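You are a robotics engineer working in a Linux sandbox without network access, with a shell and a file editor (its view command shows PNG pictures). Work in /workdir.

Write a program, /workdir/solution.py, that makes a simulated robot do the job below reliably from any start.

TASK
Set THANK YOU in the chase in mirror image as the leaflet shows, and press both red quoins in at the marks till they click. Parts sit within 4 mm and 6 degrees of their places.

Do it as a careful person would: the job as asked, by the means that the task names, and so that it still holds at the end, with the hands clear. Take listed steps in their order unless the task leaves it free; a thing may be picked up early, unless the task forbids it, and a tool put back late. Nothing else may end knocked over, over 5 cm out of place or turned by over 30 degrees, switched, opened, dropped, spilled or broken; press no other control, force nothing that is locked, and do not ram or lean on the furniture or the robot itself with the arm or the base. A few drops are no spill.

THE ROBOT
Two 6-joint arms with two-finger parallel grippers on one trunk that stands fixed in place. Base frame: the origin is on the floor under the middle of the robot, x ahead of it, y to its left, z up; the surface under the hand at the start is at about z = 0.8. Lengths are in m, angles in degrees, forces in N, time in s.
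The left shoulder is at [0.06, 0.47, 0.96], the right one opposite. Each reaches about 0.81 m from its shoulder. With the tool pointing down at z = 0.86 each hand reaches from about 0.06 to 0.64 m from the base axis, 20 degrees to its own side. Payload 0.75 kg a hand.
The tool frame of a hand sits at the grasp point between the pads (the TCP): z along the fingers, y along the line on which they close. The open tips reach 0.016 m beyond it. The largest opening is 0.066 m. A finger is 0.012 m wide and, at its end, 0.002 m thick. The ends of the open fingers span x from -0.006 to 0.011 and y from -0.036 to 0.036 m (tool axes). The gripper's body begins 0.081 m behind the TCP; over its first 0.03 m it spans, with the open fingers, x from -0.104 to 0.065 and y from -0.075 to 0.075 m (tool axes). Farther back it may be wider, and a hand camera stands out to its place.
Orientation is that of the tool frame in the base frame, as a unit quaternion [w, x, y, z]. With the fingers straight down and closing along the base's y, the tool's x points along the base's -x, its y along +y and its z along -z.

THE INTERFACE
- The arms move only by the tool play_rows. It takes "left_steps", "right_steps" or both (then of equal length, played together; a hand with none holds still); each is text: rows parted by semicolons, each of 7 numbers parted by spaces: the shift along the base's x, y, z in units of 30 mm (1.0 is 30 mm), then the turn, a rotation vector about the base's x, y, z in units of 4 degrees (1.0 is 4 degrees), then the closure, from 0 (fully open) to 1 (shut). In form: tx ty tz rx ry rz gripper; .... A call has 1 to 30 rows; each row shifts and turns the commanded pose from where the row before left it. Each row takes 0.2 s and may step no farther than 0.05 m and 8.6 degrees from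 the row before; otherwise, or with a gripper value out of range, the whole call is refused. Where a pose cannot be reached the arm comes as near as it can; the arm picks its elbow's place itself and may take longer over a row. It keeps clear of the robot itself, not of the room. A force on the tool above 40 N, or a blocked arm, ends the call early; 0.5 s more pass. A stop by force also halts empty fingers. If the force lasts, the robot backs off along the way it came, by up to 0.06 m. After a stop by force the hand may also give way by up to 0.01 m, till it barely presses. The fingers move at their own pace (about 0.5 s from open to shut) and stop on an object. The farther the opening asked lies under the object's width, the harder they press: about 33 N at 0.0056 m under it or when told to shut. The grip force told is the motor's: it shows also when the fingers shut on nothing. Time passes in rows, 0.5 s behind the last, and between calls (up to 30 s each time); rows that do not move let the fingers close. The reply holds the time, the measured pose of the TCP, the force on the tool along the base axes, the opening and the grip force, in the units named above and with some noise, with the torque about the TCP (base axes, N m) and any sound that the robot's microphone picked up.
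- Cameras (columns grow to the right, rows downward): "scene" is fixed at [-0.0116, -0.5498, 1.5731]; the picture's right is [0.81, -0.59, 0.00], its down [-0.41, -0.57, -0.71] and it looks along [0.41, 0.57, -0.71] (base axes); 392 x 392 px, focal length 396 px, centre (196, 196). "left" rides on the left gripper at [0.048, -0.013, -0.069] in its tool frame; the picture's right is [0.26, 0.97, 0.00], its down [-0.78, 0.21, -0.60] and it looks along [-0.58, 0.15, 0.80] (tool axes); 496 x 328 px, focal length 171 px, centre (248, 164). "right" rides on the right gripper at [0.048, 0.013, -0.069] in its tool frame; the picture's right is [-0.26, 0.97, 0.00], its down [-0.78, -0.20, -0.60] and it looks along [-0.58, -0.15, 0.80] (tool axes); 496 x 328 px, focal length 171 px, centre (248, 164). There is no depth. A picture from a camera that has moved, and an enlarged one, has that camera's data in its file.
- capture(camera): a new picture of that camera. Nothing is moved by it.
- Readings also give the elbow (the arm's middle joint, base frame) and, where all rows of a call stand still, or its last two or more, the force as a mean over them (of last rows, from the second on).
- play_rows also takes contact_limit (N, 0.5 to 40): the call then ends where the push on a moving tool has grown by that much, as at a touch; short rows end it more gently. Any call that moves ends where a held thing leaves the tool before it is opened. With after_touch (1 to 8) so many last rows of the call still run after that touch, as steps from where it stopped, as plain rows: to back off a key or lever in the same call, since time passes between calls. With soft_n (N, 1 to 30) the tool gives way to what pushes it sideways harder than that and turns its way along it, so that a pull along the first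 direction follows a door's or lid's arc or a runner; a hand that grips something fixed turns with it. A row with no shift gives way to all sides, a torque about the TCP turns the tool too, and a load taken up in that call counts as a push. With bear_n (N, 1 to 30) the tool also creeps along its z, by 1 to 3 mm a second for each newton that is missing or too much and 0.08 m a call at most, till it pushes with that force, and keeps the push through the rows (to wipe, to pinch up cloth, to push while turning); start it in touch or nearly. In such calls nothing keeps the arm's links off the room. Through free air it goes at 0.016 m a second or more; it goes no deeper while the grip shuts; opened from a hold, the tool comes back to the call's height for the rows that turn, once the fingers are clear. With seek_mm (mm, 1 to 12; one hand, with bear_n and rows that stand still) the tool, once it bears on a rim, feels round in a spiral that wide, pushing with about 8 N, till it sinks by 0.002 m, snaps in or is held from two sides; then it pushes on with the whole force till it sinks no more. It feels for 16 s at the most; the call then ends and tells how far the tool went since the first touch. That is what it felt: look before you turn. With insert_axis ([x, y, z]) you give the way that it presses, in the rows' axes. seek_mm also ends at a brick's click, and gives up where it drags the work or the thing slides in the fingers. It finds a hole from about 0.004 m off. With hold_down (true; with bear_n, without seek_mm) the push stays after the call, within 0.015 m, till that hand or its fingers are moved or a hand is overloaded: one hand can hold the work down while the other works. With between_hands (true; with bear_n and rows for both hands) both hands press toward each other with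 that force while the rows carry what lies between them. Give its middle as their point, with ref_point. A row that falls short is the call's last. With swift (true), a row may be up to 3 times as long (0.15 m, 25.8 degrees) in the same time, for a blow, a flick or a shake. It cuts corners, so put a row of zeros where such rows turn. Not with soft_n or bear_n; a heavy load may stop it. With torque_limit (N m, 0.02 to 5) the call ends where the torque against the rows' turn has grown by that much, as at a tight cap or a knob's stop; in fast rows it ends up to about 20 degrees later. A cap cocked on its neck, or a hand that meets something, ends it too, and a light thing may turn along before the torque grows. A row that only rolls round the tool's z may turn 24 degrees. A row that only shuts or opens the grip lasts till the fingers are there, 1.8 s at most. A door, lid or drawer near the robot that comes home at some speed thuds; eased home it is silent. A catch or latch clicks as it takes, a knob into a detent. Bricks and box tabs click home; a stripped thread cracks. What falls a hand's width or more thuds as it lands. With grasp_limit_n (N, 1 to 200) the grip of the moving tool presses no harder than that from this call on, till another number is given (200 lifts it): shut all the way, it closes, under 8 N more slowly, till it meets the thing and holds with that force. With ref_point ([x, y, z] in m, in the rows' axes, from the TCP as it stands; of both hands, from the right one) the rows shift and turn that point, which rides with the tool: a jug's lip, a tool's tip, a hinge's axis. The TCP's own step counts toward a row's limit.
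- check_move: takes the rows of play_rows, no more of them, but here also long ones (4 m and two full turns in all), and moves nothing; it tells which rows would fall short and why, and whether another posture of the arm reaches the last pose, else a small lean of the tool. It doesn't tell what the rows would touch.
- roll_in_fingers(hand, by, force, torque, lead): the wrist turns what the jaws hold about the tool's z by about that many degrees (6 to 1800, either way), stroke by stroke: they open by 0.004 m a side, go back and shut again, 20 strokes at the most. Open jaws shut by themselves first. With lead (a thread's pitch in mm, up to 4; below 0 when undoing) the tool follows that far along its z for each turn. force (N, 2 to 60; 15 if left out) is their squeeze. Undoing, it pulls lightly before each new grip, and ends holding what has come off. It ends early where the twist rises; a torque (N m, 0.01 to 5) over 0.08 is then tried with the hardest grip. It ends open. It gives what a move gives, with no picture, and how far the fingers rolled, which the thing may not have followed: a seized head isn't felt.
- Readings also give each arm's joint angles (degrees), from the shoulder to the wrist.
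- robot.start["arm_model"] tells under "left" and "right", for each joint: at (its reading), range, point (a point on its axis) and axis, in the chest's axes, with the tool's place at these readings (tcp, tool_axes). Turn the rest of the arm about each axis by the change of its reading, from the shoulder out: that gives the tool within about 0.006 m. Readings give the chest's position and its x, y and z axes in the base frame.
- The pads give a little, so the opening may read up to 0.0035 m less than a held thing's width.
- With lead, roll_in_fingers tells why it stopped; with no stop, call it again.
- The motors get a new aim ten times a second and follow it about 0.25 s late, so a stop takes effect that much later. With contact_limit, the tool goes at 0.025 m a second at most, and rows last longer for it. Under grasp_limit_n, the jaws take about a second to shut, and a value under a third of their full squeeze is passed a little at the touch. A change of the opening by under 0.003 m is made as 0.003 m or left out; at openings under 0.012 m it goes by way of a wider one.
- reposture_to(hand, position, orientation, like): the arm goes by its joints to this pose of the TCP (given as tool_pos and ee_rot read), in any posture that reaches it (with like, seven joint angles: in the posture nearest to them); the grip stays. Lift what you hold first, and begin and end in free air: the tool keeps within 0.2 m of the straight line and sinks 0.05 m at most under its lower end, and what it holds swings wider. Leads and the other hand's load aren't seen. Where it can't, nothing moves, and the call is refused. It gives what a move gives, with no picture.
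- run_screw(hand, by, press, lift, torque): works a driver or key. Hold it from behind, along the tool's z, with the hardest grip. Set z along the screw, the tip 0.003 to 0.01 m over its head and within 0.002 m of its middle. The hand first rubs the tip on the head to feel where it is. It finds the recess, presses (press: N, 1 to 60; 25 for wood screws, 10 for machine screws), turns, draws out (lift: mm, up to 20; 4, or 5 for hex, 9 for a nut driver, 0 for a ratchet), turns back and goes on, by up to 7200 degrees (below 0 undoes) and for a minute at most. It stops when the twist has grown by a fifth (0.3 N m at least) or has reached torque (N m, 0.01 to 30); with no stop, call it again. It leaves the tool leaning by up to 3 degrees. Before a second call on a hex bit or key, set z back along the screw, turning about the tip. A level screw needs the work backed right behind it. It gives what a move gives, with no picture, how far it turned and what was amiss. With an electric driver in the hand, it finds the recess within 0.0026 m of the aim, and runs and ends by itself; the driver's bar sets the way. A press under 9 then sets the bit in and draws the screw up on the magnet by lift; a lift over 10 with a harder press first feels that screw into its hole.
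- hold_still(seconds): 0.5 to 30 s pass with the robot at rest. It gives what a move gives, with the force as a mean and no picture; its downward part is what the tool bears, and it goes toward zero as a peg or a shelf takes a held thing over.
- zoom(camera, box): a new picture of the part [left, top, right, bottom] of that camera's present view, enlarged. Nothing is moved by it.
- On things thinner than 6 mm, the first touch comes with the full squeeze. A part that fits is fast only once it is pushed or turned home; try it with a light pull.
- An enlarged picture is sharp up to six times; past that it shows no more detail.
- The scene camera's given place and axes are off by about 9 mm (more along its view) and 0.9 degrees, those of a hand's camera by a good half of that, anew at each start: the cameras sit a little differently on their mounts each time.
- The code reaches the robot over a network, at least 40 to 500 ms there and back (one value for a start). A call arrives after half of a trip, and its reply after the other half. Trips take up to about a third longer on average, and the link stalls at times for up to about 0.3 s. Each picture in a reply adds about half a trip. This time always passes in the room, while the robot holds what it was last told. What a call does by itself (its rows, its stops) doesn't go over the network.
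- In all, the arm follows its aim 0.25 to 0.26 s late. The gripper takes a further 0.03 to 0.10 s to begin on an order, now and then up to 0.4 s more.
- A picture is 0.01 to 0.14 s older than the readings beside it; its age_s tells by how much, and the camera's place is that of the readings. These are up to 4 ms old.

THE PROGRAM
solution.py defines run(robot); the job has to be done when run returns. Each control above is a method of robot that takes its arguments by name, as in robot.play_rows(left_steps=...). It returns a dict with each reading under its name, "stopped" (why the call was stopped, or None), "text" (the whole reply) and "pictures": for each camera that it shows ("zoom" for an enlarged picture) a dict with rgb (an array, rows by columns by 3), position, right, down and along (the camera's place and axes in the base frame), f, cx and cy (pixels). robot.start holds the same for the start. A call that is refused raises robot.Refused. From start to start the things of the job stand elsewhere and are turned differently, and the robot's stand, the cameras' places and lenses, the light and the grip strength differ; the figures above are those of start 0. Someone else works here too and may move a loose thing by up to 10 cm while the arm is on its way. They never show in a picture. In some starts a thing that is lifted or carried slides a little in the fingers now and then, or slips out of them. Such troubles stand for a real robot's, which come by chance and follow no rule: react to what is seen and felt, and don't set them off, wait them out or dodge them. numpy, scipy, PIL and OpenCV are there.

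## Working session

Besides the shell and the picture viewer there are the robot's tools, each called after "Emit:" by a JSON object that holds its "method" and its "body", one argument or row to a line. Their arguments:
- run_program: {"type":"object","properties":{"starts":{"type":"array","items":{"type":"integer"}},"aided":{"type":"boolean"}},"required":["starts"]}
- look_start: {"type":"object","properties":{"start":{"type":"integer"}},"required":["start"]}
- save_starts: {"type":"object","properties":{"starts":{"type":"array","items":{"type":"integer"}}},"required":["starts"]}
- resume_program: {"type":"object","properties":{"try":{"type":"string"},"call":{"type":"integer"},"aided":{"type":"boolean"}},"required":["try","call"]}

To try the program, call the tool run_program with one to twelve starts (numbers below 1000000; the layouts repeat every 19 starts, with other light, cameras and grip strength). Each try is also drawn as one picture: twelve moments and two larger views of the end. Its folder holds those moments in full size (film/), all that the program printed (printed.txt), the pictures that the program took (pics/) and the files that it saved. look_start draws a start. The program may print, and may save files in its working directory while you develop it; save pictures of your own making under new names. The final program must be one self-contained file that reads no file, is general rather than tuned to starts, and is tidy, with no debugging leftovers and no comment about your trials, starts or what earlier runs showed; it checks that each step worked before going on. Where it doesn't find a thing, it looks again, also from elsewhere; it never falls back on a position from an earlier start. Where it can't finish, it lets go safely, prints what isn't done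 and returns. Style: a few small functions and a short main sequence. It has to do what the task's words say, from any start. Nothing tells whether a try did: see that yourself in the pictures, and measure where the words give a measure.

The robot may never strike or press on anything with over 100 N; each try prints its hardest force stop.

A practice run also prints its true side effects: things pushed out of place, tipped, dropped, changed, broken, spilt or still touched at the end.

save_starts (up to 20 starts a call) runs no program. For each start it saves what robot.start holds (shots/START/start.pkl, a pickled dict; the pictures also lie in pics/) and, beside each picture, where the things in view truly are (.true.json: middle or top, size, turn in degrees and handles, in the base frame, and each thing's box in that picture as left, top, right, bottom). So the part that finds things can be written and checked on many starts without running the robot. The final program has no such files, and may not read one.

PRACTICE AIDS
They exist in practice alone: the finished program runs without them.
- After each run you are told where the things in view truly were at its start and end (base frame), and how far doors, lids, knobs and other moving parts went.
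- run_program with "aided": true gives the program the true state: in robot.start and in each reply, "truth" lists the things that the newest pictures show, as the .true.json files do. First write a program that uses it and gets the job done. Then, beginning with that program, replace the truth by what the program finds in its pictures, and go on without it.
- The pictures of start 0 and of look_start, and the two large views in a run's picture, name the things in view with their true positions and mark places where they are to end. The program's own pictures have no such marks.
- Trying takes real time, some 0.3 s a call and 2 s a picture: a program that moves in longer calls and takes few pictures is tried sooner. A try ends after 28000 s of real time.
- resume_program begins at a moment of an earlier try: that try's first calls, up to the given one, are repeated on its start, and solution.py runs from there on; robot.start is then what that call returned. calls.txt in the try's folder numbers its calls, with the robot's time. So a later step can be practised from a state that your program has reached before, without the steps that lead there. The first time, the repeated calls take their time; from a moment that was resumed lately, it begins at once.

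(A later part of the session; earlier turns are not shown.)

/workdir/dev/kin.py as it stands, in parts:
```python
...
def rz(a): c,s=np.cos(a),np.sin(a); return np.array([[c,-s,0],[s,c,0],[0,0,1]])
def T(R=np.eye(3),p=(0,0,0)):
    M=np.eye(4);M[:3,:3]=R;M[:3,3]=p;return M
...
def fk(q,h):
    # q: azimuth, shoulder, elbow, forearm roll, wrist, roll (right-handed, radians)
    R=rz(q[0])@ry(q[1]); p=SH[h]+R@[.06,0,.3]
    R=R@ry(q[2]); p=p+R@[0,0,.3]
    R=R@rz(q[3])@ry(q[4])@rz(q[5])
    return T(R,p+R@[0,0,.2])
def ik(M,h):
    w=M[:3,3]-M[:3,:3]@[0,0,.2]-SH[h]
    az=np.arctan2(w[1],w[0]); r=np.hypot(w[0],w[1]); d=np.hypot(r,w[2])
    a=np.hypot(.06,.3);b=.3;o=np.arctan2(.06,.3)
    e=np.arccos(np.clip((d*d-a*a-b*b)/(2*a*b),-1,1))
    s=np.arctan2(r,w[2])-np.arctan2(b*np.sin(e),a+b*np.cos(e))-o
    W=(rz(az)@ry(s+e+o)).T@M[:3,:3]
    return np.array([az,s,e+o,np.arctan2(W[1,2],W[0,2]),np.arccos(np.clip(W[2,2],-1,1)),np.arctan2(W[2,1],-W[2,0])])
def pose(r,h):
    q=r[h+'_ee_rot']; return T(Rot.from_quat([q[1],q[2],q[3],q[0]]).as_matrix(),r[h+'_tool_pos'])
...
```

View /workdir/tmp/a.png

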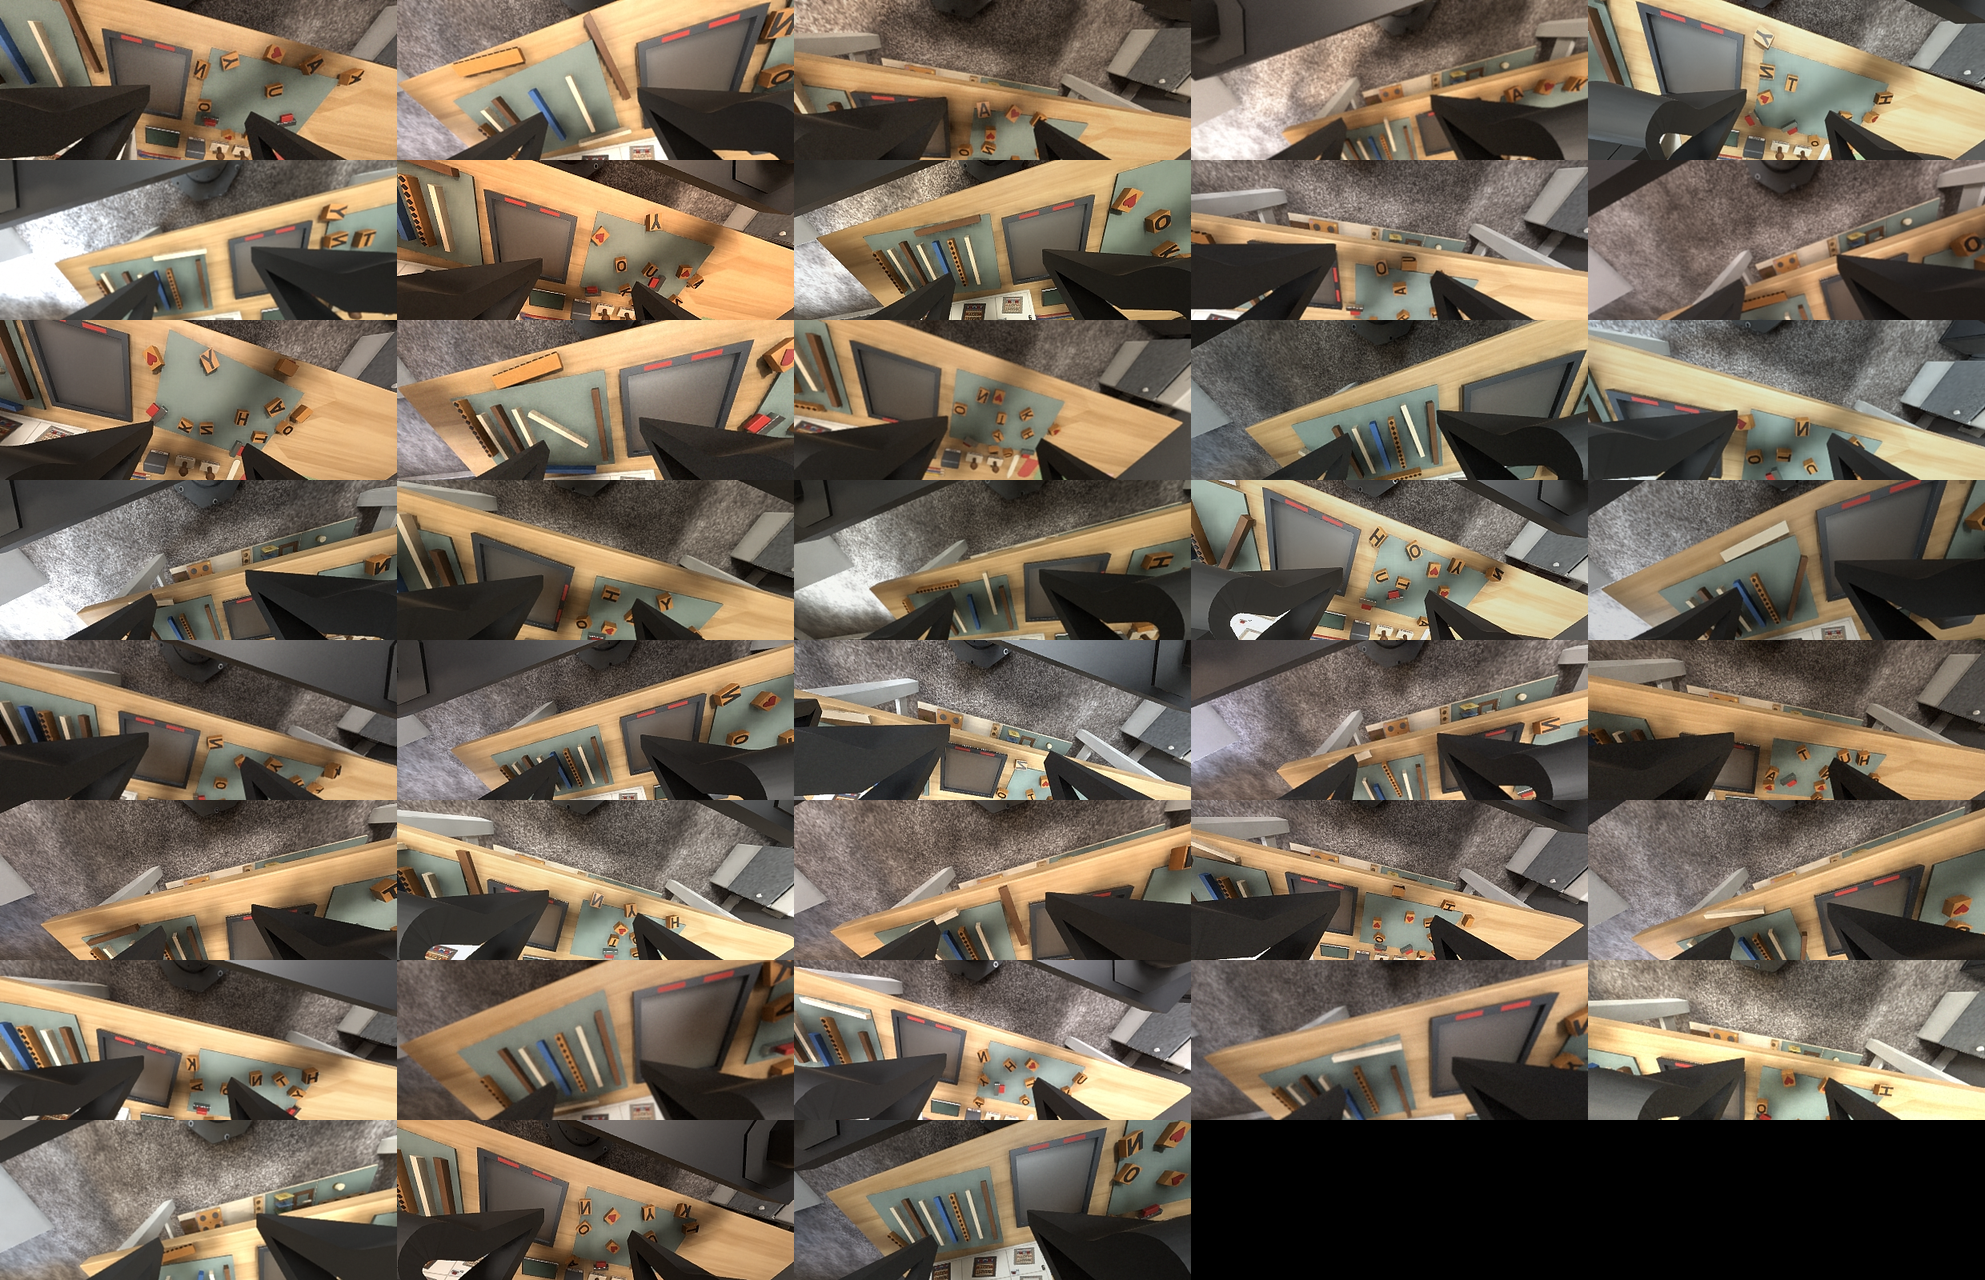

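```bash
cd /workdir; cat > dev/t_f.py <<'E'
import sys;sys.path.insert(0,'dev')
from kin import *
import pickle
from scipy.optimize import least_squares
np.set_printoptions(suppress=True,linewidth=200,precision=4)
L=pickle.load(open('runs/007_start16/log.pkl','rb'))
P=[r for h,t,M,r in L if t=='picg' and h=='left']
def mount(r,h,pic):
    C=T(np.array([pic['right'],pic['down'],pic['along']]).T,pic['position'])
    return np.linalg.inv(pose(r,h))@C
Ms=[mount(r,'left',r['pic']) for r in P]
for s in range(19):
    d=pickle.load(open(f'shots/{s}/start.pkl','rb'))
    Ms.append(mount(d,'left',d['pictures']['left']))
print(np.mean(Ms,0),np.std(Ms,0))
Mr=[]
for s in range(19):
    d=pickle.load(open(f'shots/{s}/start.pkl','rb'))
    Mr.append(mount(d,'right',d['pictures']['right']))
print(np.mean(Mr,0))
print({k:v for k,v in P[1]['pic'].items() if k!='rgb'})
M=np.mean(Ms,0)
obs=[(1,-1,'A',1087,208),(1,-1,'B',1082,288),(1,1,'A',1731,377),(1,1,'B',1693,452),(5,-1,'A',1299,887),(5,-1,'B',1283,968),(5,1,'A',1553,953),(5,1,'B',1521,1030),
(5,-1,'A2',1284,883),(5,1,'A2',1563,956),(9,-1,'A2',1419,1543),(9,1,'A2',1438,1545),(1,1,'A2',1745,380),
(0,-1,'C',197,297),(0,1,'C',745,410),(4,-1,'C',367,953),(4,1,'C',611,1000),(5,-1,'C',1100,1160),(8,1,'C',533,1612),
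(0,-1,'H',333,272),(0,1,'H',592,331),(4,1,'H',524,940),(4,-1,'H',410,927),(8,1,'H',479,1515),
(0,-1,'D',168,565),(0,1,'D',652,603),(4,1,'D',552,1215),(8,1,'D',477,1832),
(0,-1,'E',105,268),(4,-1,'E',240,917),(4,1,'E',663,1003),(8,1,'E',603,1628),(8,-1,'E',342,1565)]
names=['B','A2','C','H','D','E']
def f(x):
    pts=dict(zip(names,x[3:].reshape(-1,3)));pts['A']=np.array([.006,0,.016]);res=[]
    for i,sg,n,u,v in obs:
        pic=P[i]['pic'];u=(u-(942 if i%2 else 0)+.5)/1.9;v=(v-623*(i//4)+.5)/1.9
        p=pts[n].copy();p[1]=sg*(p[1]+P[i]['left_width']/2)
        c=M[:3,:3].T@(p-M[:3,3]-x[:3])
        res+=[pic['f']*c[0]/c[2]+pic['cx']-u,pic['f']*c[1]/c[2]+pic['cy']-v]
    return np.array(res)
x=least_squares(f,np.r_[0,0,0,np.tile([0,0,0.],6)],loss='soft_l1')
print(x.x[:3],dict(zip(names,x.x[3:].reshape(-1,3))),np.round(x.fun,1))
E
python3 dev/t_f.py
```

```text
[[ 0.2557 -0.7761 -0.5765  0.0479]
 [ 0.9667  0.2056  0.1521 -0.0126]
 [ 0.0004 -0.5962  0.8028 -0.0698]
 [ 0.      0.      0.      1.    ]] [[0.0011 0.0006 0.0007 0.0005]
 [0.0003 0.0008 0.0016 0.0005]
 [0.0015 0.0007 0.0005 0.0002]
 [0.     0.     0.     0.    ]]
[[-0.2567 -0.7758 -0.5764  0.0478]
 [ 0.9665 -0.206  -0.1531  0.0129]
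 [ 0.0001 -0.5964  0.8027 -0.0689]
 [ 0.      0.      0.      1.    ]]
{'position': array([ 0.3844, -0.0241,  1.0399]), 'right': array([ 0.0755,  0.9873, -0.1397]), 'down': array([0.4364, 0.0932, 0.8949]), 'along': array([ 0.8965, -0.1285, -0.4238]), 'f': 510.1, 'cx': 248.0, 'cy': 250.5, 'age_s': 0.041}
[-0.0009  0.0005 -0.0014] {'B': array([-0.0028, -0.0003,  0.0154]), 'A2': array([0.0064, 0.001 , 0.0146]), 'C': array([ 0.0174,  0.0052, -0.0392]), 'H': array([-0.0007,  0.0023, -0.0016]), 'D': array([-0.0196,  0.0067, -0.0552]), 'E': array([ 0.0111,  0.0241, -0.0299])} [-1.   3.  -0.3  6.7  0.7 -3.4  0.8 -5.8 -1.8  0.4 -0.5  0.9 -1.4 -1.9 -0.7 -3.1  0.4  2.3 -0.  -0.7 -0.9 -0.3 -0.6  1.1  0.9 -2.1 -0.4  1.  -4.8 -3.7 -0.4  0.9  4.9  1.9  0.6 -0.2  2.  -0.8 -1.6
  0.9 -0.2 -0.4  0.1 -0.7  0.4 -6.8 -0.7 19.2  0.3 -0.8  0.4 -0.7 -0.7  0.9  0.6  1.   0.7  0.9  7.3  2.5  6.2  1.1  5.1 -6.4 -0.7 -1.6]
```

```bash
cd /workdir; cat > dev/vis0.py <<'E'
import sys;sys.path.insert(0,'/workdir/dev')
from kin import *
import cv2,itertools,pickle
inv=np.linalg.inv
def tf(M,P): return P@M[:3,:3].T+M[:3,3]
def twist(x):
    return T(Rot.from_rotvec(x[3:6]).as_matrix(),x[:3])
def untwist(M): return np.r_[M[:3,3],Rot.from_matrix(M[:3,:3]).as_rotvec()]
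def box_edges(lo,hi):
    c=np.array(list(itertools.product(*zip(lo,hi))))
    return [(c[i],c[i|b]) for i in range(8) for b in (1,2,4) if not i&b]
def loop(pts,z): 
    p=[np.array([*a,z]) for a in pts]; return list(zip(p,p[1:]+p[:1]))
def rect(x0,y0,x1,y1,z): return loop([(x0,y0),(x1,y0),(x1,y1),(x0,y1)],z)
def sample(segs,step):
    P=[];D=[];I=[]
    for k,(a,b) in enumerate(segs):
        l=np.linalg.norm(b-a);n=max(1,int(round(l/step)))
        P.append(a+np.outer((np.arange(n)+.5)/n,b-a));D.append(np.tile((b-a)/l,(n,1)));I+=[k]*n
    return np.vstack(P),np.vstack(D),np.array(I)
def hidden(eye,P,boxes,eps=2e-4):
    d=P-eye;d=np.where(np.abs(d)<1e-9,1e-9,d);out=np.zeros(len(P),bool)
    for lo,hi in boxes:
        a=(np.array(lo)+eps-eye)/d;b=(np.array(hi)-eps-eye)/d
        t0=np.minimum(a,b).max(1);t1=np.maximum(a,b).min(1)
        out|=(t0<t1)&(t0<1)&(t1>0)
    return out
class View:
    def __init__(s,pic,C=None):
        s.rgb=pic['rgb'];s.f=pic['f'];s.c=np.array([pic['cx'],pic['cy']])-.5
        s.C=T(np.array([pic['right'],pic['down'],pic['along']]).T,pic['position']) if C is None else C
        s.C[:3,:3]=Rot.from_matrix(s.C[:3,:3]).as_matrix()
        s.im=cv2.GaussianBlur(np.sqrt(s.rgb.astype('f4')/255),(0,0),.7)
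        s.free=np.ones(s.rgb.shape[:2],bool)
    def px(s,Pc): return s.f*Pc[...,:2]/np.maximum(Pc[...,2:],1e-3)+s.c
    def at(s,im,uv):
        uv=uv.astype('f4');sh=uv.shape[:-1];uv=uv.reshape(len(uv),-1,2)
        o=cv2.remap(im,uv[...,0],uv[...,1],cv2.INTER_LINEAR,borderMode=cv2.BORDER_REPLICATE)
        return o.reshape(sh+im.shape[2:])
    def inside(s,uv):
        h,w=s.free.shape;i=np.round(uv).astype(int)
        ok=(i[...,0]>1)&(i[...,0]<w-2)&(i[...,1]>1)&(i[...,1]<h-2)
        return ok&s.free[np.clip(i[...,1],0,h-1),np.clip(i[...,0],0,w-1)]
    def normals(s,Pc,Dc):
        t=Dc[...,:2]*Pc[...,2:]-Pc[...,:2]*Dc[...,2:]
        t/=np.linalg.norm(t,axis=-1,keepdims=True)+1e-12
        return np.stack([-t[...,1],t[...,0]],-1)
    def seek(s,uv,n,reach):
        k=np.arange(-reach-1,reach+1.01,.5);t=n[:,::-1]*[1,-1]
        pr=sum(s.at(s.im,uv[:,None]+k[:,None]*n[:,None]+j*t[:,None]) for j in (-1.5,0,1.5))/3
        g=np.linalg.norm(pr[:,2:]-pr[:,:-2],axis=2);k=k[1:-1]
        pk=(g[:,1:-1]>=g[:,:-2])&(g[:,1:-1]>g[:,2:])
        sc=pk*np.minimum(g[:,1:-1],.06)*np.exp(-.5*(k[1:-1]/reach*1.5)**2)
        i=sc.argmax(1)+1;r=np.arange(len(i));a,b,c=g[r,i-1],g[r,i],g[r,i+1]
        return k[i]+.25*(a-c)/np.minimum(a-2*b+c,-1e-6),b*(sc.max(1)>0)
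    def chamfer(s):
        if not hasattr(s,'dt'):
            im=cv2.GaussianBlur(s.im,(0,0),.7)
            gx=cv2.Sobel(im,cv2.CV_32F,1,0)/8;gy=cv2.Sobel(im,cv2.CV_32F,0,1)/8
            a=(gx*gx).sum(2);b=(gx*gy).sum(2);c=(gy*gy).sum(2)
            th=.5*np.arctan2(2*b,a-c);m=np.sqrt(a+c)
            e=cv2.Canny((m*np.cos(th)*1e4).astype('i2'),(m*np.sin(th)*1e4).astype('i2'),100,200,L2gradient=True)>0
            e&=s.free
            s.dt=np.array([cv2.distanceTransform((~(e&(np.cos(2*(th-k*np.pi/12))>np.cos(np.radians(30))))).astype('u1'),cv2.DIST_L2,3) for k in range(12)])
        return s.dt
def search(v,M,P,D,sig,widths=(12,8,5,3,2,1.5),N=2000,rng=np.random.default_rng(0)):
    """M camera<-body"""
    dt=v.chamfer();h,w=v.free.shape;mu=np.zeros((1,6));sig=np.array(sig);sd=sig.copy()
    for k,wd in enumerate(widths):
        X=mu[rng.integers(len(mu),size=N)]+rng.normal(size=(N,6))*sd;X[:len(mu)]=mu
        R=Rot.from_rotvec(X[:,3:]).as_matrix()
        Pc=tf(M,P)@R.transpose(0,2,1)+X[:,None,:3];Dc=(D@M[:3,:3].T)@R.transpose(0,2,1)
        uv=v.px(Pc);n=v.normals(Pc,Dc);ok=v.inside(uv)&(Pc[...,2]>.01)
        i=np.round(uv).astype(int);o=np.round(np.arctan2(n[...,1],n[...,0])/np.pi*12).astype(int)%12
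        d=dt[o,np.clip(i[...,1],0,h-1),np.clip(i[...,0],0,w-1)]
        sc=(ok*(np.exp(-.5*(np.minimum(d,99)/wd)**2)-.3)).sum(1)-.5*((X/sig)**2).sum(1)
        mu=X[np.argsort(-sc)[:30]];sd=sd*.55
    return twist(mu[0])@M
def refine(v,M,P,D,boxes,sig,reaches=(4,3,2,2),M0=None):
    M0=M if M0 is None else M0
    for reach in reaches:
        Pc=tf(M,P);uv=v.px(Pc);ok=v.inside(uv)&(Pc[:,2]>.01)&~hidden(inv(M)[:3,3],P,boxes)
        n=v.normals(Pc[ok],D[ok]@M[:3,:3].T);off,g=v.seek(uv[ok],n,reach);tgt=((uv[ok]*n).sum(1)+off)
        w0=np.clip((g-.01)/.03,0,1)
        for it in range(4):
            Pc=tf(M,P[ok]);r=tgt-(v.px(Pc)*n).sum(1)
            a=np.c_[n,-(n*Pc[:,:2]).sum(1)/Pc[:,2]]*v.f/Pc[:,2:];J=np.c_[a,np.cross(Pc,a)]
            w=w0/(1+(r/(reach*.25))**2)**2/.5**2
            H=J.T@(J*w[:,None])+np.diag(1/np.array(sig)**2)
            M=twist(np.linalg.solve(H,J.T@(w*r)-untwist(M@inv(M0))/np.array(sig)**2))@M
    return M,dict(ok=ok,r=r,w=w,H=H,uv=uv[ok],n=n,good=(np.abs(r)<.8)&(w0>.3))
def draw(v,items,k=2):
    im=cv2.resize(v.rgb,None,fx=k,fy=k,interpolation=cv2.INTER_CUBIC)
    for uv,col in items:
        for p in uv:
            if np.abs(p).max()<1e4: cv2.circle(im,tuple(int(a) for a in ((p+.5)*k-.5)*16),12,col,-1,cv2.LINE_AA,4)
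    return im
def sheet(ims,cols,out='/workdir/tmp/a.png'):
    h=max(i.shape[0] for i in ims);w=max(i.shape[1] for i in ims)
    W=np.zeros((h*((len(ims)+cols-1)//cols),w*cols,3),'u1')
    for k,i in enumerate(ims): W[k//cols*h:k//cols*h+i.shape[0],k%cols*w:k%cols*w+i.shape[1]]=i
    cv2.imwrite(out,W[...,::-1])
def chase(a=.092,b=.0895,w=.012,h=.018,fl=.003):
    segs=box_edges((-a,-b,0),(a,b,h))+box_edges((-a+w,-b+w,fl),(a-w,b-w,h))
    for u in (-.034,.034): segs+=rect(u-.02,-b+.003,u+.02,-b+.009,h)
    boxes=[((-a,-b,-.01),(a,b,fl)),((-a,-b,0),(-a+w,b,h)),((a-w,-b,0),(a,b,h)),((-a,-b,0),(a,-b+w,h)),((-a,b-w,0),(a,b,h))]
    return segs,boxes
def finger_mask(v,Mt,width,pad=.003):
    free=np.ones(v.free.shape,'u1')
    for sg in (-1,1):
        for pts in ([(.006,0,.016),(-.006,0,.016),(.006,.002,.016),(.018,0,-.04),(.018,.024,-.04),(-.02,0,-.055)],[(.018,0,-.04),(.018,.026,-.04),(-.02,0,-.055),(.03,0,-.048),(.03,.026,-.048),(.03,.03,-.065),(.03,0,-.07),(-.02,0,-.08),(-.02,.03,-.08)]):
            p=np.array(pts);p[:,1]=sg*(p[:,1]+width/2)
            p=(p[:,None]+np.array(list(itertools.product((-pad,pad),repeat=3)))).reshape(-1,3)
            uv=np.clip(v.px(tf(inv(Mt),p)),-5000,5000)
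            cv2.fillConvexPoly(free,cv2.convexHull(uv.astype('i4')),0)
    v.free=free>0
E
cat > dev/t_c.py <<'E'
from vis0 import *
np.set_printoptions(suppress=True,linewidth=200,precision=2)
L=pickle.load(open('runs/006_start16/log.pkl','rb'))
segs,boxes=chase();P,D,I=sample(segs,.005)
ims=[];out=[]
for k,(h,t,M,r) in enumerate([l for l in L if l[1]=='pic']):
    W=T(rz(np.radians(-90)),[.439,.051,.8]) if k<16 else T(rz(np.radians(-91)),[.494,.043,.8])
    v=View(r['pic']);finger_mask(v,inv(pose(r,h))@v.C,r[h+'_width'])
    M0=inv(v.C)@W;vis=~hidden(inv(M0)[:3,3],P,boxes)
    M=search(v,M0,P[vis],D[vis],[.008]*3+[.04]*3)
    M,inf=refine(v,M,P,D,boxes,[.02]*3+[.1]*3,M0=M0)
    Ct=W@inv(M);E=Ct@inv(v.C);tp=pose(r,h)[:3,3];az=ik(pose(r,h),h)[0]
    print(k,h,inf['good'].sum(),len(inf['r']),rz(az).T@(tf(E,tp)-tp)*1e3,rz(az).T@np.degrees(untwist(E)[3:]),np.sqrt(np.diag(inv(inf['H'])))*[1e3,1e3,1e3,57,57,57])
    im=draw(v,[(v.px(tf(M0,P[vis]))[::2],(255,0,255)),(inf['uv'][inf['good']],(0,255,0)),(inf['uv'][~inf['good']],(255,0,0))],1)
    im[~v.free]//=2
    ims.append(im[:200]);out.append((h,r,Ct,inf['H']))
sheet(ims,4)
E
python3 dev/t_c.py
```

```text
0 left 146 241 [-3.93  1.52  1.44] [-0.16 -0.35  1.66] [1.38 0.92 0.64 0.25 0.29 0.18]
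1 left 129 212 [-3.03  1.75  1.1 ] [0.03 0.11 1.73] [1.29 0.47 0.34 0.16 0.3  0.17]
2 left 166 225 [-0.92  5.24  0.52] [-0.83  0.51  1.25] [1.07 0.74 0.53 0.23 0.24 0.15]
3 left 168 255 [-4.93  2.56  0.86] [-0.61 -0.49  1.64] [1.94 1.31 0.87 0.31 0.33 0.24]
4 left 174 241 [-3.49  1.92 -0.29] [-0.37  0.15  1.5 ] [0.74 0.36 0.29 0.11 0.16 0.11]
5 left 177 278 [-0.72  0.21  2.05] [0.51 0.16 1.59] [1.06 0.77 0.41 0.21 0.21 0.12]
6 left 287 341 [-2.78  4.14  0.95] [-0.98 -0.2   1.68] [0.7  1.02 0.18 0.23 0.17 0.14]
7 left 190 255 [-2.5   2.43  0.62] [-0.21  0.29  1.65] [0.49 0.3  0.13 0.1  0.12 0.07]
8 left 200 286 [-0.88  5.03  0.48] [-0.74  0.42  1.55] [0.95 0.57 0.27 0.14 0.2  0.12]
9 left 175 287 [-2.47  1.77  1.33] [-0.04  0.17  1.65] [1.08 0.67 0.33 0.17 0.21 0.13]
10 right 124 218 [ 7.33  8.58 -7.96] [-3.79 -2.34  2.8 ] [1.23 0.82 0.76 0.24 0.3  0.18]
11 right 125 208 [-11.37  29.58  12.53] [-10.68  -1.67  -1.18] [2.64 0.81 0.65 0.24 0.58 0.37]
12 right 108 155 [13.68  9.91 -4.92] [-4.02 -2.79  2.52] [1.93 1.16 0.92 0.42 0.43 0.3 ]
13 right 116 168 [ 1.29 36.52  7.42] [-11.13  -1.93  -0.86] [3.54 0.87 0.81 0.28 0.64 0.53]
14 right 56 186 [-4.32  3.22 -1.37] [ 4.34 -2.88 -0.37] [1.21 0.4  0.82 0.22 0.37 0.2 ]
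15 right 172 237 [ 9.14  2.71 -7.6 ] [-3.22 -2.38  3.65] [0.5  0.41 0.36 0.12 0.12 0.1 ]
16 right 113 249 [ 25.01 -37.37  -2.93] [-3.78 -2.48  2.69] [0.7  0.39 0.65 0.11 0.17 0.17]
17 right 117 235 [-4.64  1.13 -7.91] [-4.7  -1.15  3.18] [0.34 0.35 0.24 0.12 0.13 0.08]
18 right 89 132 [22.85 20.31  4.61] [-9.88  4.28  1.86] [1.87 2.74 1.94 0.91 0.54 0.27]
19 right 83 246 [-19.28 -20.75  -7.73] [-1.64  3.95 -3.16] [0.8  0.61 0.73 0.17 0.2  0.18]
```

View /workdir/tmp/a.png

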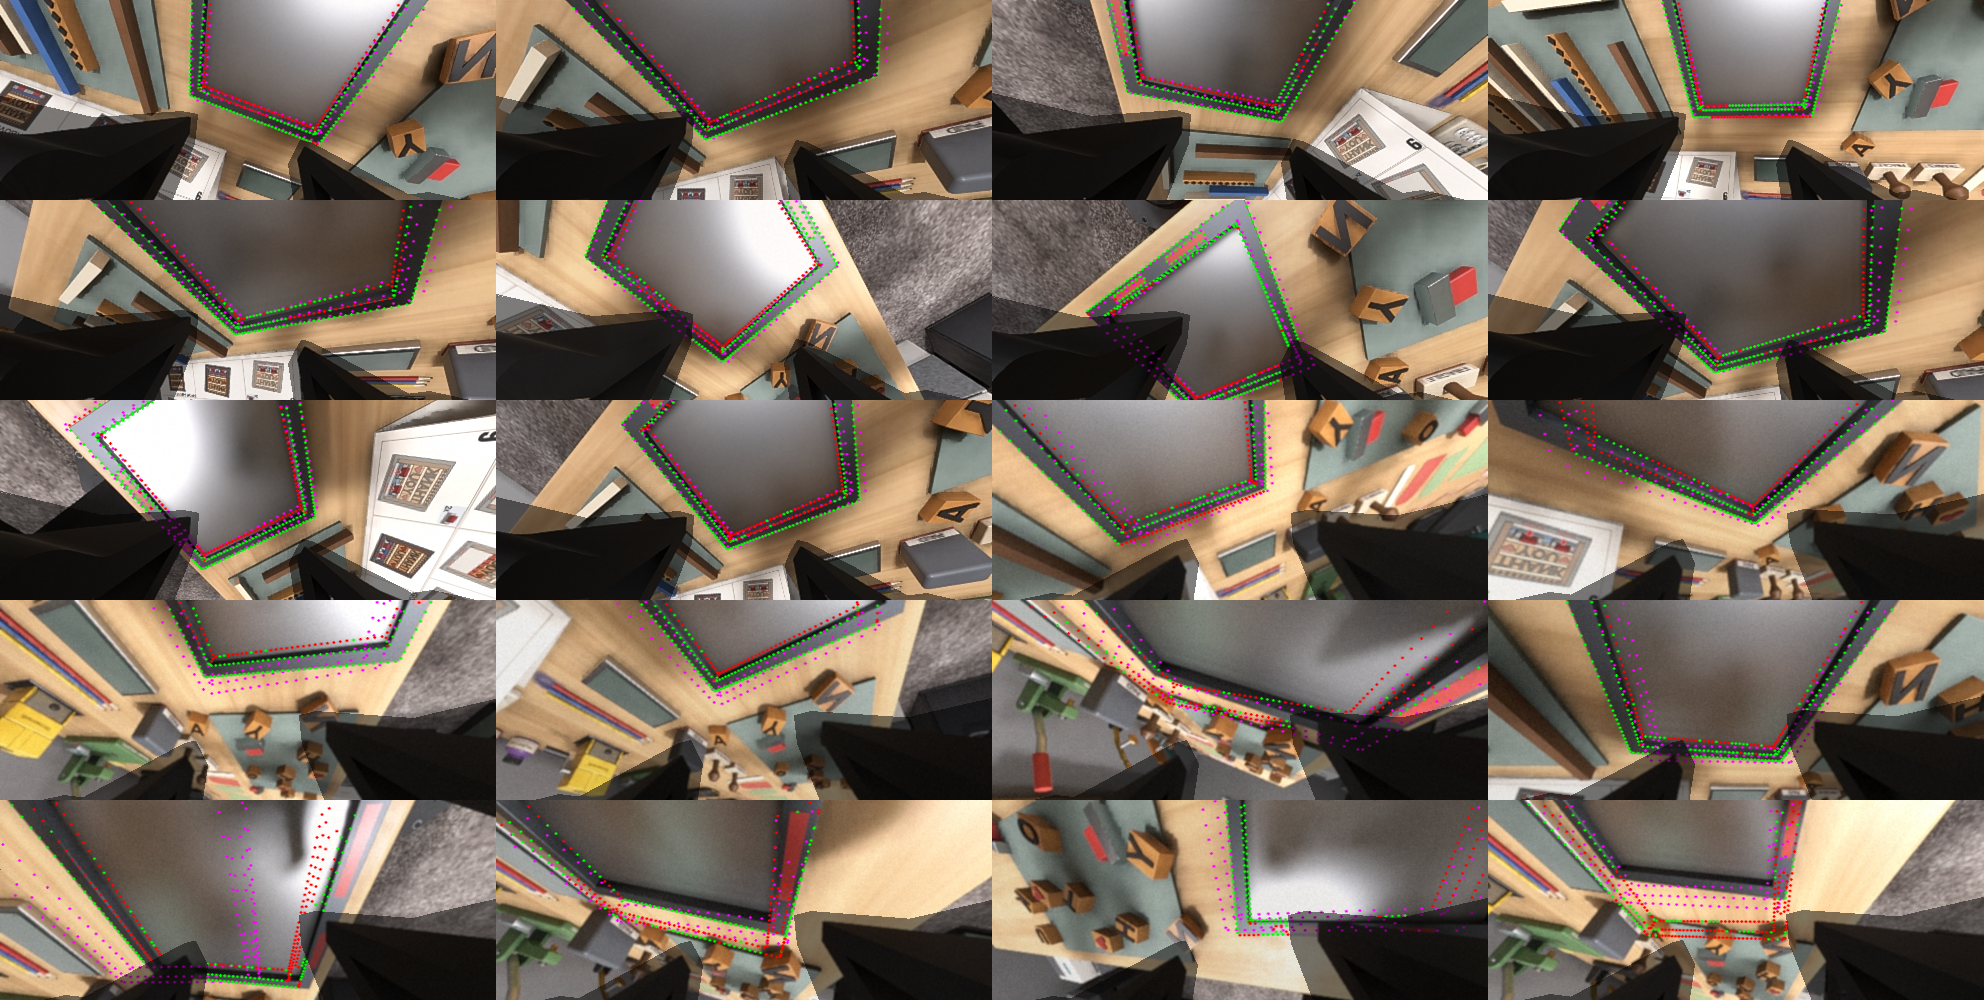

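```bash
cd /workdir; python3 - <<'E'
import sys;sys.path.insert(0,'dev')
from vis0 import *
np.set_printoptions(suppress=True,linewidth=200,precision=4)
def mount(r,h,pic):
    C=T(np.array([pic['right'],pic['down'],pic['along']]).T,pic['position'])
    return np.linalg.inv(pose(r,h))@C
for run in ('006_start16','007_start16'):
    L=pickle.load(open(f'runs/{run}/log.pkl','rb'))
    print([tuple(np.round(mount(r,h,r['pic'])[:3,3]*1e3,1).tolist()) for h,t,M,r in L if t.startswith('pic') and h=='left'][:17])
print([tuple(np.round(mount(d,'left',d['pictures']['left'])[:3,3]*1e3,1).tolist()) for d in (pickle.load(open(f'shots/{s}/start.pkl','rb')) for s in range(8))])
L=pickle.load(open(f'runs/006_start16/log.pkl','rb'))
ks=set(L[0][3])
for h,t,M,r in L:
    ex=set(r)-ks-{'pic'}
    ex={k:r[k] for k in ex if 'allow' not in k}
    if ex: print(t,ex,M[:3,3],r[h+'_tool_pos'])
E
```

```text
[(47.5, -12.7, -69.6), (47.4, -12.6, -69.5), (47.3, -12.5, -69.5), (47.1, -12.0, -69.3), (47.1, -12.0, -69.3), (48.3, -13.7, -69.7), (48.4, -12.5, -69.6), (48.5, -12.8, -69.8), (48.1, -13.2, -70.1), (48.2, -12.5, -70.1), (48.1, -12.7, -69.9), (47.9, -12.5, -69.6), (48.5, -12.7, -69.7), (48.4, -12.6, -70.1), (47.9, -13.1, -69.9), (48.4, -13.0, -69.5)]
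[(48.3, -12.3, -70.1), (48.3, -12.3, -70.1), (48.2, -12.3, -70.0), (48.2, -12.3, -70.0), (48.3, -12.3, -70.1), (48.3, -12.3, -70.0), (48.3, -12.3, -70.1), (48.3, -12.3, -70.0), (48.2, -12.2, -70.1), (48.3, -12.2, -70.0), (48.5, -12.0, -69.1), (48.5, -12.0, -69.5), (48.5, -12.0, -69.5), (48.5, -12.0, -69.5), (48.4, -12.0, -69.6)]
[(47.2, -13.3, -69.7), (48.3, -12.6, -69.6), (48.7, -13.0, -69.3), (47.5, -13.4, -69.8), (47.8, -13.3, -69.4), (47.2, -12.4, -69.7), (47.8, -12.8, -70.1), (47.5, -13.4, -69.5)]
 {'left_mean force': [-6.29, 5.93, 0.36], 'right_mean force': [-5.97, -6.18, -2.53]} [ 0.4 -0.1  1. ] [0.3984, -0.0999, 1.0001]
picg {'left_mean force': [-6.29, 5.93, 0.36], 'right_mean force': [-5.97, -6.18, -2.53]} [ 0.4 -0.1  1. ] [0.3984, -0.0999, 1.0001]
wait {'left_mean force': [-9.56, 10.26, -2.8], 'right_mean force': [6.07, 2.65, 0.43]} [0.469 0.051 0.96 ] [0.4683, 0.0545, 0.9569]
pic {'left_mean force': [-9.56, 10.26, -2.8], 'right_mean force': [6.07, 2.65, 0.43]} [0.469 0.051 0.96 ] [0.4683, 0.0545, 0.9569]
wait {'left_mean force': [10.05, -10.06, 0.15], 'right_mean force': [4.79, 2.57, -0.07]} [0.479 0.051 0.93 ] [0.4772, 0.053, 0.9161]
pic {'left_mean force': [10.05, -10.06, 0.15], 'right_mean force': [4.79, 2.57, -0.07]} [0.479 0.051 0.93 ] [0.4772, 0.053, 0.9161]
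wait {'left_mean force': [-4.1, 4.42, -3.41], 'right_mean force': [4.43, 2.14, 0.09]} [0.439 0.011 0.95 ] [0.438, 0.0139, 0.9385]
pic {'left_mean force': [-4.1, 4.42, -3.41], 'right_mean force': [4.43, 2.14, 0.09]} [0.439 0.011 0.95 ] [0.438, 0.0139, 0.9385]
wait {'left_mean force': [-11.12, 11.54, -5.05], 'right_mean force': [3.44, 1.78, 0.17]} [0.459 0.051 1.   ] [0.4568, 0.0529, 0.9981]
pic {'left_mean force': [-11.12, 11.54, -5.05], 'right_mean force': [3.44, 1.78, 0.17]} [0.459 0.051 1.   ] [0.4568, 0.0529, 0.9981]
wait {'left_mean force': [7.1, -7.36, -1.81], 'right_mean force': [3.34, 1.8, -0.33]} [0.439 0.051 0.92 ] [0.4364, 0.0546, 0.9081]
pic {'left_mean force': [7.1, -7.36, -1.81], 'right_mean force': [3.34, 1.8, -0.33]} [0.439 0.051 0.92 ] [0.4364, 0.0546, 0.9081]
wait {'left_mean force': [-9.79, 9.42, -2.82], 'right_mean force': [2.93, 1.39, -0.26]} [0.439 0.091 0.95 ] [0.436, 0.0913, 0.9493]
pic {'left_mean force': [-9.79, 9.42, -2.82], 'right_mean force': [2.93, 1.39, -0.26]} [0.439 0.091 0.95 ] [0.436, 0.0913, 0.9493]
wait {'left_mean force': [8.01, -7.6, -1.17], 'right_mean force': [2.21, 1.45, -0.27]} [0.419 0.101 0.93 ] [0.4173, 0.1018, 0.9192]
pic {'left_mean force': [8.01, -7.6, -1.17], 'right_mean force': [2.21, 1.45, -0.27]} [0.419 0.101 0.93 ] [0.4173, 0.1018, 0.9192]
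wait {'left_mean force': [8.13, -9.0, -0.64], 'right_mean force': [1.94, 1.21, -0.32]} [0.439 0.051 0.9  ] [0.4375, 0.0505, 0.8895]
pic {'left_mean force': [8.13, -9.0, -0.64], 'right_mean force': [1.94, 1.21, -0.32]} [0.439 0.051 0.9  ] [0.4375, 0.0505, 0.8895]
wait {'left_mean force': [-7.53, 8.45, -1.7], 'right_mean force': [2.14, 0.79, -0.61]} [0.439 0.051 0.95 ] [0.4376, 0.0529, 0.9477]
pic {'left_mean force': [-7.53, 8.45, -1.7], 'right_mean force': [2.14, 0.79, -0.61]} [0.439 0.051 0.95 ] [0.4376, 0.0529, 0.9477]
wait {'left_mean force': [9.57, -10.05, 0.3], 'right_mean force': [1.7, 0.63, -0.65]} [0.439 0.051 0.97 ] [0.4373, 0.0522, 0.9531]
pic {'left_mean force': [9.57, -10.05, 0.3], 'right_mean force': [1.7, 0.63, -0.65]} [0.439 0.051 0.97 ] [0.4373, 0.0522, 0.9531]
wait {'left_mean force': [5.22, -2.4, 0.87], 'right_mean force': [2.63, 3.06, 1.9]} [0.469 0.051 0.96 ] [0.4711, 0.0498, 0.9555]
pic {'left_mean force': [5.22, -2.4, 0.87], 'right_mean force': [2.63, 3.06, 1.9]} [0.469 0.051 0.96 ] [0.4711, 0.0498, 0.9555]
wait {'left_mean force': [4.74, -2.45, 0.37], 'right_mean force': [15.44, 19.79, 0.13]} [0.479 0.051 0.93 ] [0.4774, 0.0507, 0.908]
pic {'left_mean force': [4.74, -2.45, 0.37], 'right_mean force': [15.44, 19.79, 0.13]} [0.479 0.051 0.93 ] [0.4774, 0.0507, 0.908]
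wait {'left_mean force': [4.4, -2.15, 0.17], 'right_mean force': [5.69, 8.2, 2.57]} [0.439 0.091 0.95 ] [0.4396, 0.0898, 0.9418]
pic {'left_mean force': [4.4, -2.15, 0.17], 'right_mean force': [5.69, 8.2, 2.57]} [0.439 0.091 0.95 ] [0.4396, 0.0898, 0.9418]
 {'right hand out of reach, approached as far as the arm can': 'row 3 (row 3: the arm is stretched; short by 0.006 m and 7.0 degrees)'} [0.459 0.051 1.   ] [0.4425, 0.0804, 0.9555]
wait {'left_mean force': [3.79, -1.89, 0.12], 'right_mean force': [-0.06, 0.41, 0.58]} [0.459 0.051 1.   ] [0.4434, 0.0805, 0.9536]
pic {'left_mean force': [3.79, -1.89, 0.12], 'right_mean force': [-0.06, 0.41, 0.58]} [0.459 0.051 1.   ] [0.4434, 0.0805, 0.9536]
wait {'left_mean force': [3.19, -1.52, 0.16], 'right_mean force': [8.33, 11.13, -4.79]} [0.439 0.051 0.92 ] [0.4212, 0.0775, 0.8631]
pic {'left_mean force': [3.19, -1.52, 0.16], 'right_mean force': [8.33, 11.13, -4.79]} [0.439 0.051 0.92 ] [0.4212, 0.0775, 0.8631]
wait {'left_mean force': [2.73, -1.24, -0.08], 'right_mean force': [-3.58, -5.06, 0.49]} [0.439 0.011 0.95 ] [0.4224, 0.0391, 0.9063]
pic {'left_mean force': [2.73, -1.24, -0.08], 'right_mean force': [-3.58, -5.06, 0.49]} [0.439 0.011 0.95 ] [0.4224, 0.0391, 0.9063]
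wait {'left_mean force': [2.26, -1.32, -0.18], 'right_mean force': [10.02, 14.96, -1.96]} [0.419 0.001 0.93 ] [0.4024, 0.0303, 0.8746]
pic {'left_mean force': [2.26, -1.32, -0.18], 'right_mean force': [10.02, 14.96, -1.96]} [0.419 0.001 0.93 ] [0.4024, 0.0303, 0.8746]
wait {'left_mean force': [2.21, -0.99, -0.19], 'right_mean force': [1.87, 1.93, 2.63]} [0.439 0.051 0.9  ] [0.4244, 0.0794, 0.8608]
pic {'left_mean force': [2.21, -0.99, -0.19], 'right_mean force': [1.87, 1.93, 2.63]} [0.439 0.051 0.9  ] [0.4244, 0.0794, 0.8608]
wait {'left_mean force': [1.86, -0.94, 0.0], 'right_mean force': [-0.07, 0.13, 2.35]} [0.439 0.051 0.95 ] [0.4255, 0.0793, 0.9121]
pic {'left_mean force': [1.86, -0.94, 0.0], 'right_mean force': [-0.07, 0.13, 2.35]} [0.439 0.051 0.95 ] [0.4255, 0.0793, 0.9121]
wait {'left_mean force': [1.66, -0.97, 0.04], 'right_mean force': [3.05, 3.68, -3.62]} [0.439 0.051 0.97 ] [0.4242, 0.0788, 0.9094]
pic {'left_mean force': [1.66, -0.97, 0.04], 'right_mean force': [3.05, 3.68, -3.62]} [0.439 0.051 0.97 ] [0.4242, 0.0788, 0.9094]
```

```bash
cd /workdir; cat > dev/t_k.py <<'E'
from vis0 import *
np.set_printoptions(suppress=True,linewidth=200,precision=3)
def jac(q,h):
    M=fk(q,h);return np.array([np.r_[(fk(q+e,h)[:3,3]-M[:3,3]),untwist(fk(q+e,h)@inv(M))[3:]]/1e-6 for e in np.eye(6)*1e-6]).T
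for run in ('005','004','006','007'):
  L=pickle.load(open(f'runs/{run}_start16/log.pkl','rb')) if run!='004' else []
  for side in ('left','right'):
    E=[];Tq=[];Q=[]
    for h,t,M,r in L:
        if h!=side or t.startswith('pic'): continue
        if any('reach' in k for k in r): break
        q=ik(pose(r,h),h);qc=ik(M,h);J=jac(q,h)
        tau=J.T@np.r_[r[h+'_wrist_force'],r[h+'_ft_torque']]
        E.append(np.degrees(q-qc));Tq.append(tau);Q.append(np.degrees(q))
    if len(E)<8: continue
    E=np.array(E);Tq=np.array(Tq)
    print(run,side,len(E))
    for j in range(6):
        a,b=np.polyfit(E[:,j],Tq[:,j],1)
        print('  ',j,'kp %.0f Nm/rad  zero at %.2f  corr %.2f  tau range %.2f %.2f  err range %.2f %.2f'%(a*57.3,-b/a,np.corrcoef(E[:,j],Tq[:,j])[0,1],Tq[:,j].min(),Tq[:,j].max(),E[:,j].min(),E[:,j].max()))
    if run=='006': print(np.c_[np.array(Q)[:,[1,2,4]],E[:,[0,1,2,3,4]],Tq[:,[0,1,2,3,4]]][::2])
E
cd dev; cd ..; PYTHONPATH=dev python3 dev/t_k.py
```

```text
Traceback (most recent call last):
  File "/workdir/dev/t_k.py", line 1, in <module>
    from vis0 import *
  File "/workdir/dev/vis0.py", line 3, in <module>
    import cv2,itertools,pickle
ModuleNotFoundError: No module named 'cv2'
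```

```bash
cd /workdir; python3 dev/t_k.py
```

```text
005 left 108
   0 kp 5 Nm/rad  zero at -0.17  corr 0.03  tau range -0.59 0.53  err range -0.43 0.38
   1 kp 39 Nm/rad  zero at -0.76  corr 0.37  tau range -1.67 1.88  err range -1.24 0.84
   2 kp 108 Nm/rad  zero at 1.53  corr 0.25  tau range -3.14 2.92  err range 0.91 2.15
   3 kp 5 Nm/rad  zero at -0.08  corr 0.09  tau range -0.26 0.25  err range -0.24 0.35
   4 kp 120 Nm/rad  zero at -0.65  corr 0.47  tau range -2.45 2.13  err range -1.31 -0.18
   5 kp 1 Nm/rad  zero at 0.06  corr 0.12  tau range -0.09 0.08  err range -0.47 0.45
006 left 25
   0 kp -9 Nm/rad  zero at 0.75  corr -0.09  tau range -1.16 1.22  err range -0.45 0.59
   1 kp -16 Nm/rad  zero at 2.32  corr -0.26  tau range -1.39 2.34  err range -1.29 1.45
   2 kp 61 Nm/rad  zero at 0.50  corr 0.42  tau range -3.33 3.97  err range -1.32 2.73
   3 kp -0 Nm/rad  zero at 12.08  corr -0.00  tau range -0.41 0.25  err range -1.92 0.71
   4 kp -21 Nm/rad  zero at 0.19  corr -0.18  tau range -2.63 3.20  err range -1.36 2.26
   5 kp 0 Nm/rad  zero at 1.41  corr 0.04  tau range -0.07 0.05  err range -0.47 1.79
[[  7.657  81.242  90.7    -0.141  -0.83    0.138  -0.101   0.292  -0.169  -1.39   -1.252  -0.022   0.002]
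 [ 24.46   86.691  47.618   0.465   0.004   0.288  -0.659   1.714  -1.157  -0.131   1.949   0.164   1.623]
 [ 37.758  54.294  73.082   0.294  -0.766   2.025  -0.313  -1.125   0.017   1.215   3.264  -0.043   2.436]
 [ 37.885  62.436  61.298   0.204   1.084   0.35   -0.617   0.184   0.603  -0.321  -3.186   0.247  -2.453]
 [ 37.731  58.528  65.374   0.588   0.866   0.405  -1.556   0.361  -0.632   2.162   2.662  -0.049   1.306]
 [ 42.222  37.55   90.316   0.012  -1.289   2.733  -0.116  -1.357   0.352   2.34    3.975   0.212   3.204]
 [ 25.107  90.925  30.679   0.387   0.918   0.439  -1.921   0.355   0.147   0.542  -2.413   0.069  -1.494]
 [ 38.356  53.331  88.171  -0.449  -0.82    1.617   0.711  -0.939   0.168   1.125   3.328   0.114   2.548]
 [ 35.244  64.632  81.448   0.212   1.073   0.271  -0.701  -0.02    0.47   -0.33   -3.326   0.146  -2.629]
 [ 33.856  74.89   52.892   0.176   1.453  -0.806  -1.148   0.992  -0.264  -0.218  -3.06   -0.124  -2.131]
 [ 34.24   61.856  70.694   0.341   0.854  -1.322  -0.927   2.258  -0.075   1.301   3.535  -0.152   2.476]
 [ 34.144  61.064  71.454   0.27    1.165   1.022  -0.941  -0.524  -0.637   0.231  -2.802  -0.249  -2.481]
 [-11.665 104.504  87.375   0.004   0.415  -0.617  -0.847   0.416   0.018  -0.292  -2.555  -0.106  -1.727]]
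006 right 10
   0 kp -9 Nm/rad  zero at -0.13  corr -0.08  tau range -0.39 0.47  err range -0.54 -0.06
   1 kp -37 Nm/rad  zero at 0.60  corr -0.66  tau range -1.64 1.64  err range -1.18 2.51
   2 kp 15 Nm/rad  zero at 3.39  corr 0.20  tau range -4.68 3.88  err range -3.97 3.54
   3 kp -2 Nm/rad  zero at 0.18  corr -0.17  tau range -0.22 0.10  err range 0.19 1.58
   4 kp -2 Nm/rad  zero at -21.51  corr -0.03  tau range -4.20 2.76  err range -1.71 2.98
   5 kp -1 Nm/rad  zero at -0.21  corr -0.21  tau range -0.03 0.05  err range -0.94 0.21
[[30.981 56.481 93.988 -0.222  0.799 -1.267  1.088  1.918  0.328  1.364  3.88   0.035  2.762]
 [31.062 57.743 91.998 -0.145  0.881 -0.006  0.193 -0.071 -0.084 -0.611 -3.181 -0.063 -2.516]
 [58.193 18.69  78.767 -0.271 -1.177  3.536  0.352 -1.708 -0.029  1.638  2.036  0.067  2.014]
 [52.408 39.53  60.163 -0.148  2.322 -1.009  1.023  0.787  0.469 -1.587 -4.684  0.098 -4.196]
 [57.181 23.85  70.437 -0.527  2.459 -3.973  1.529  2.982  0.32  -1.639 -1.947  0.018 -1.631]]
```

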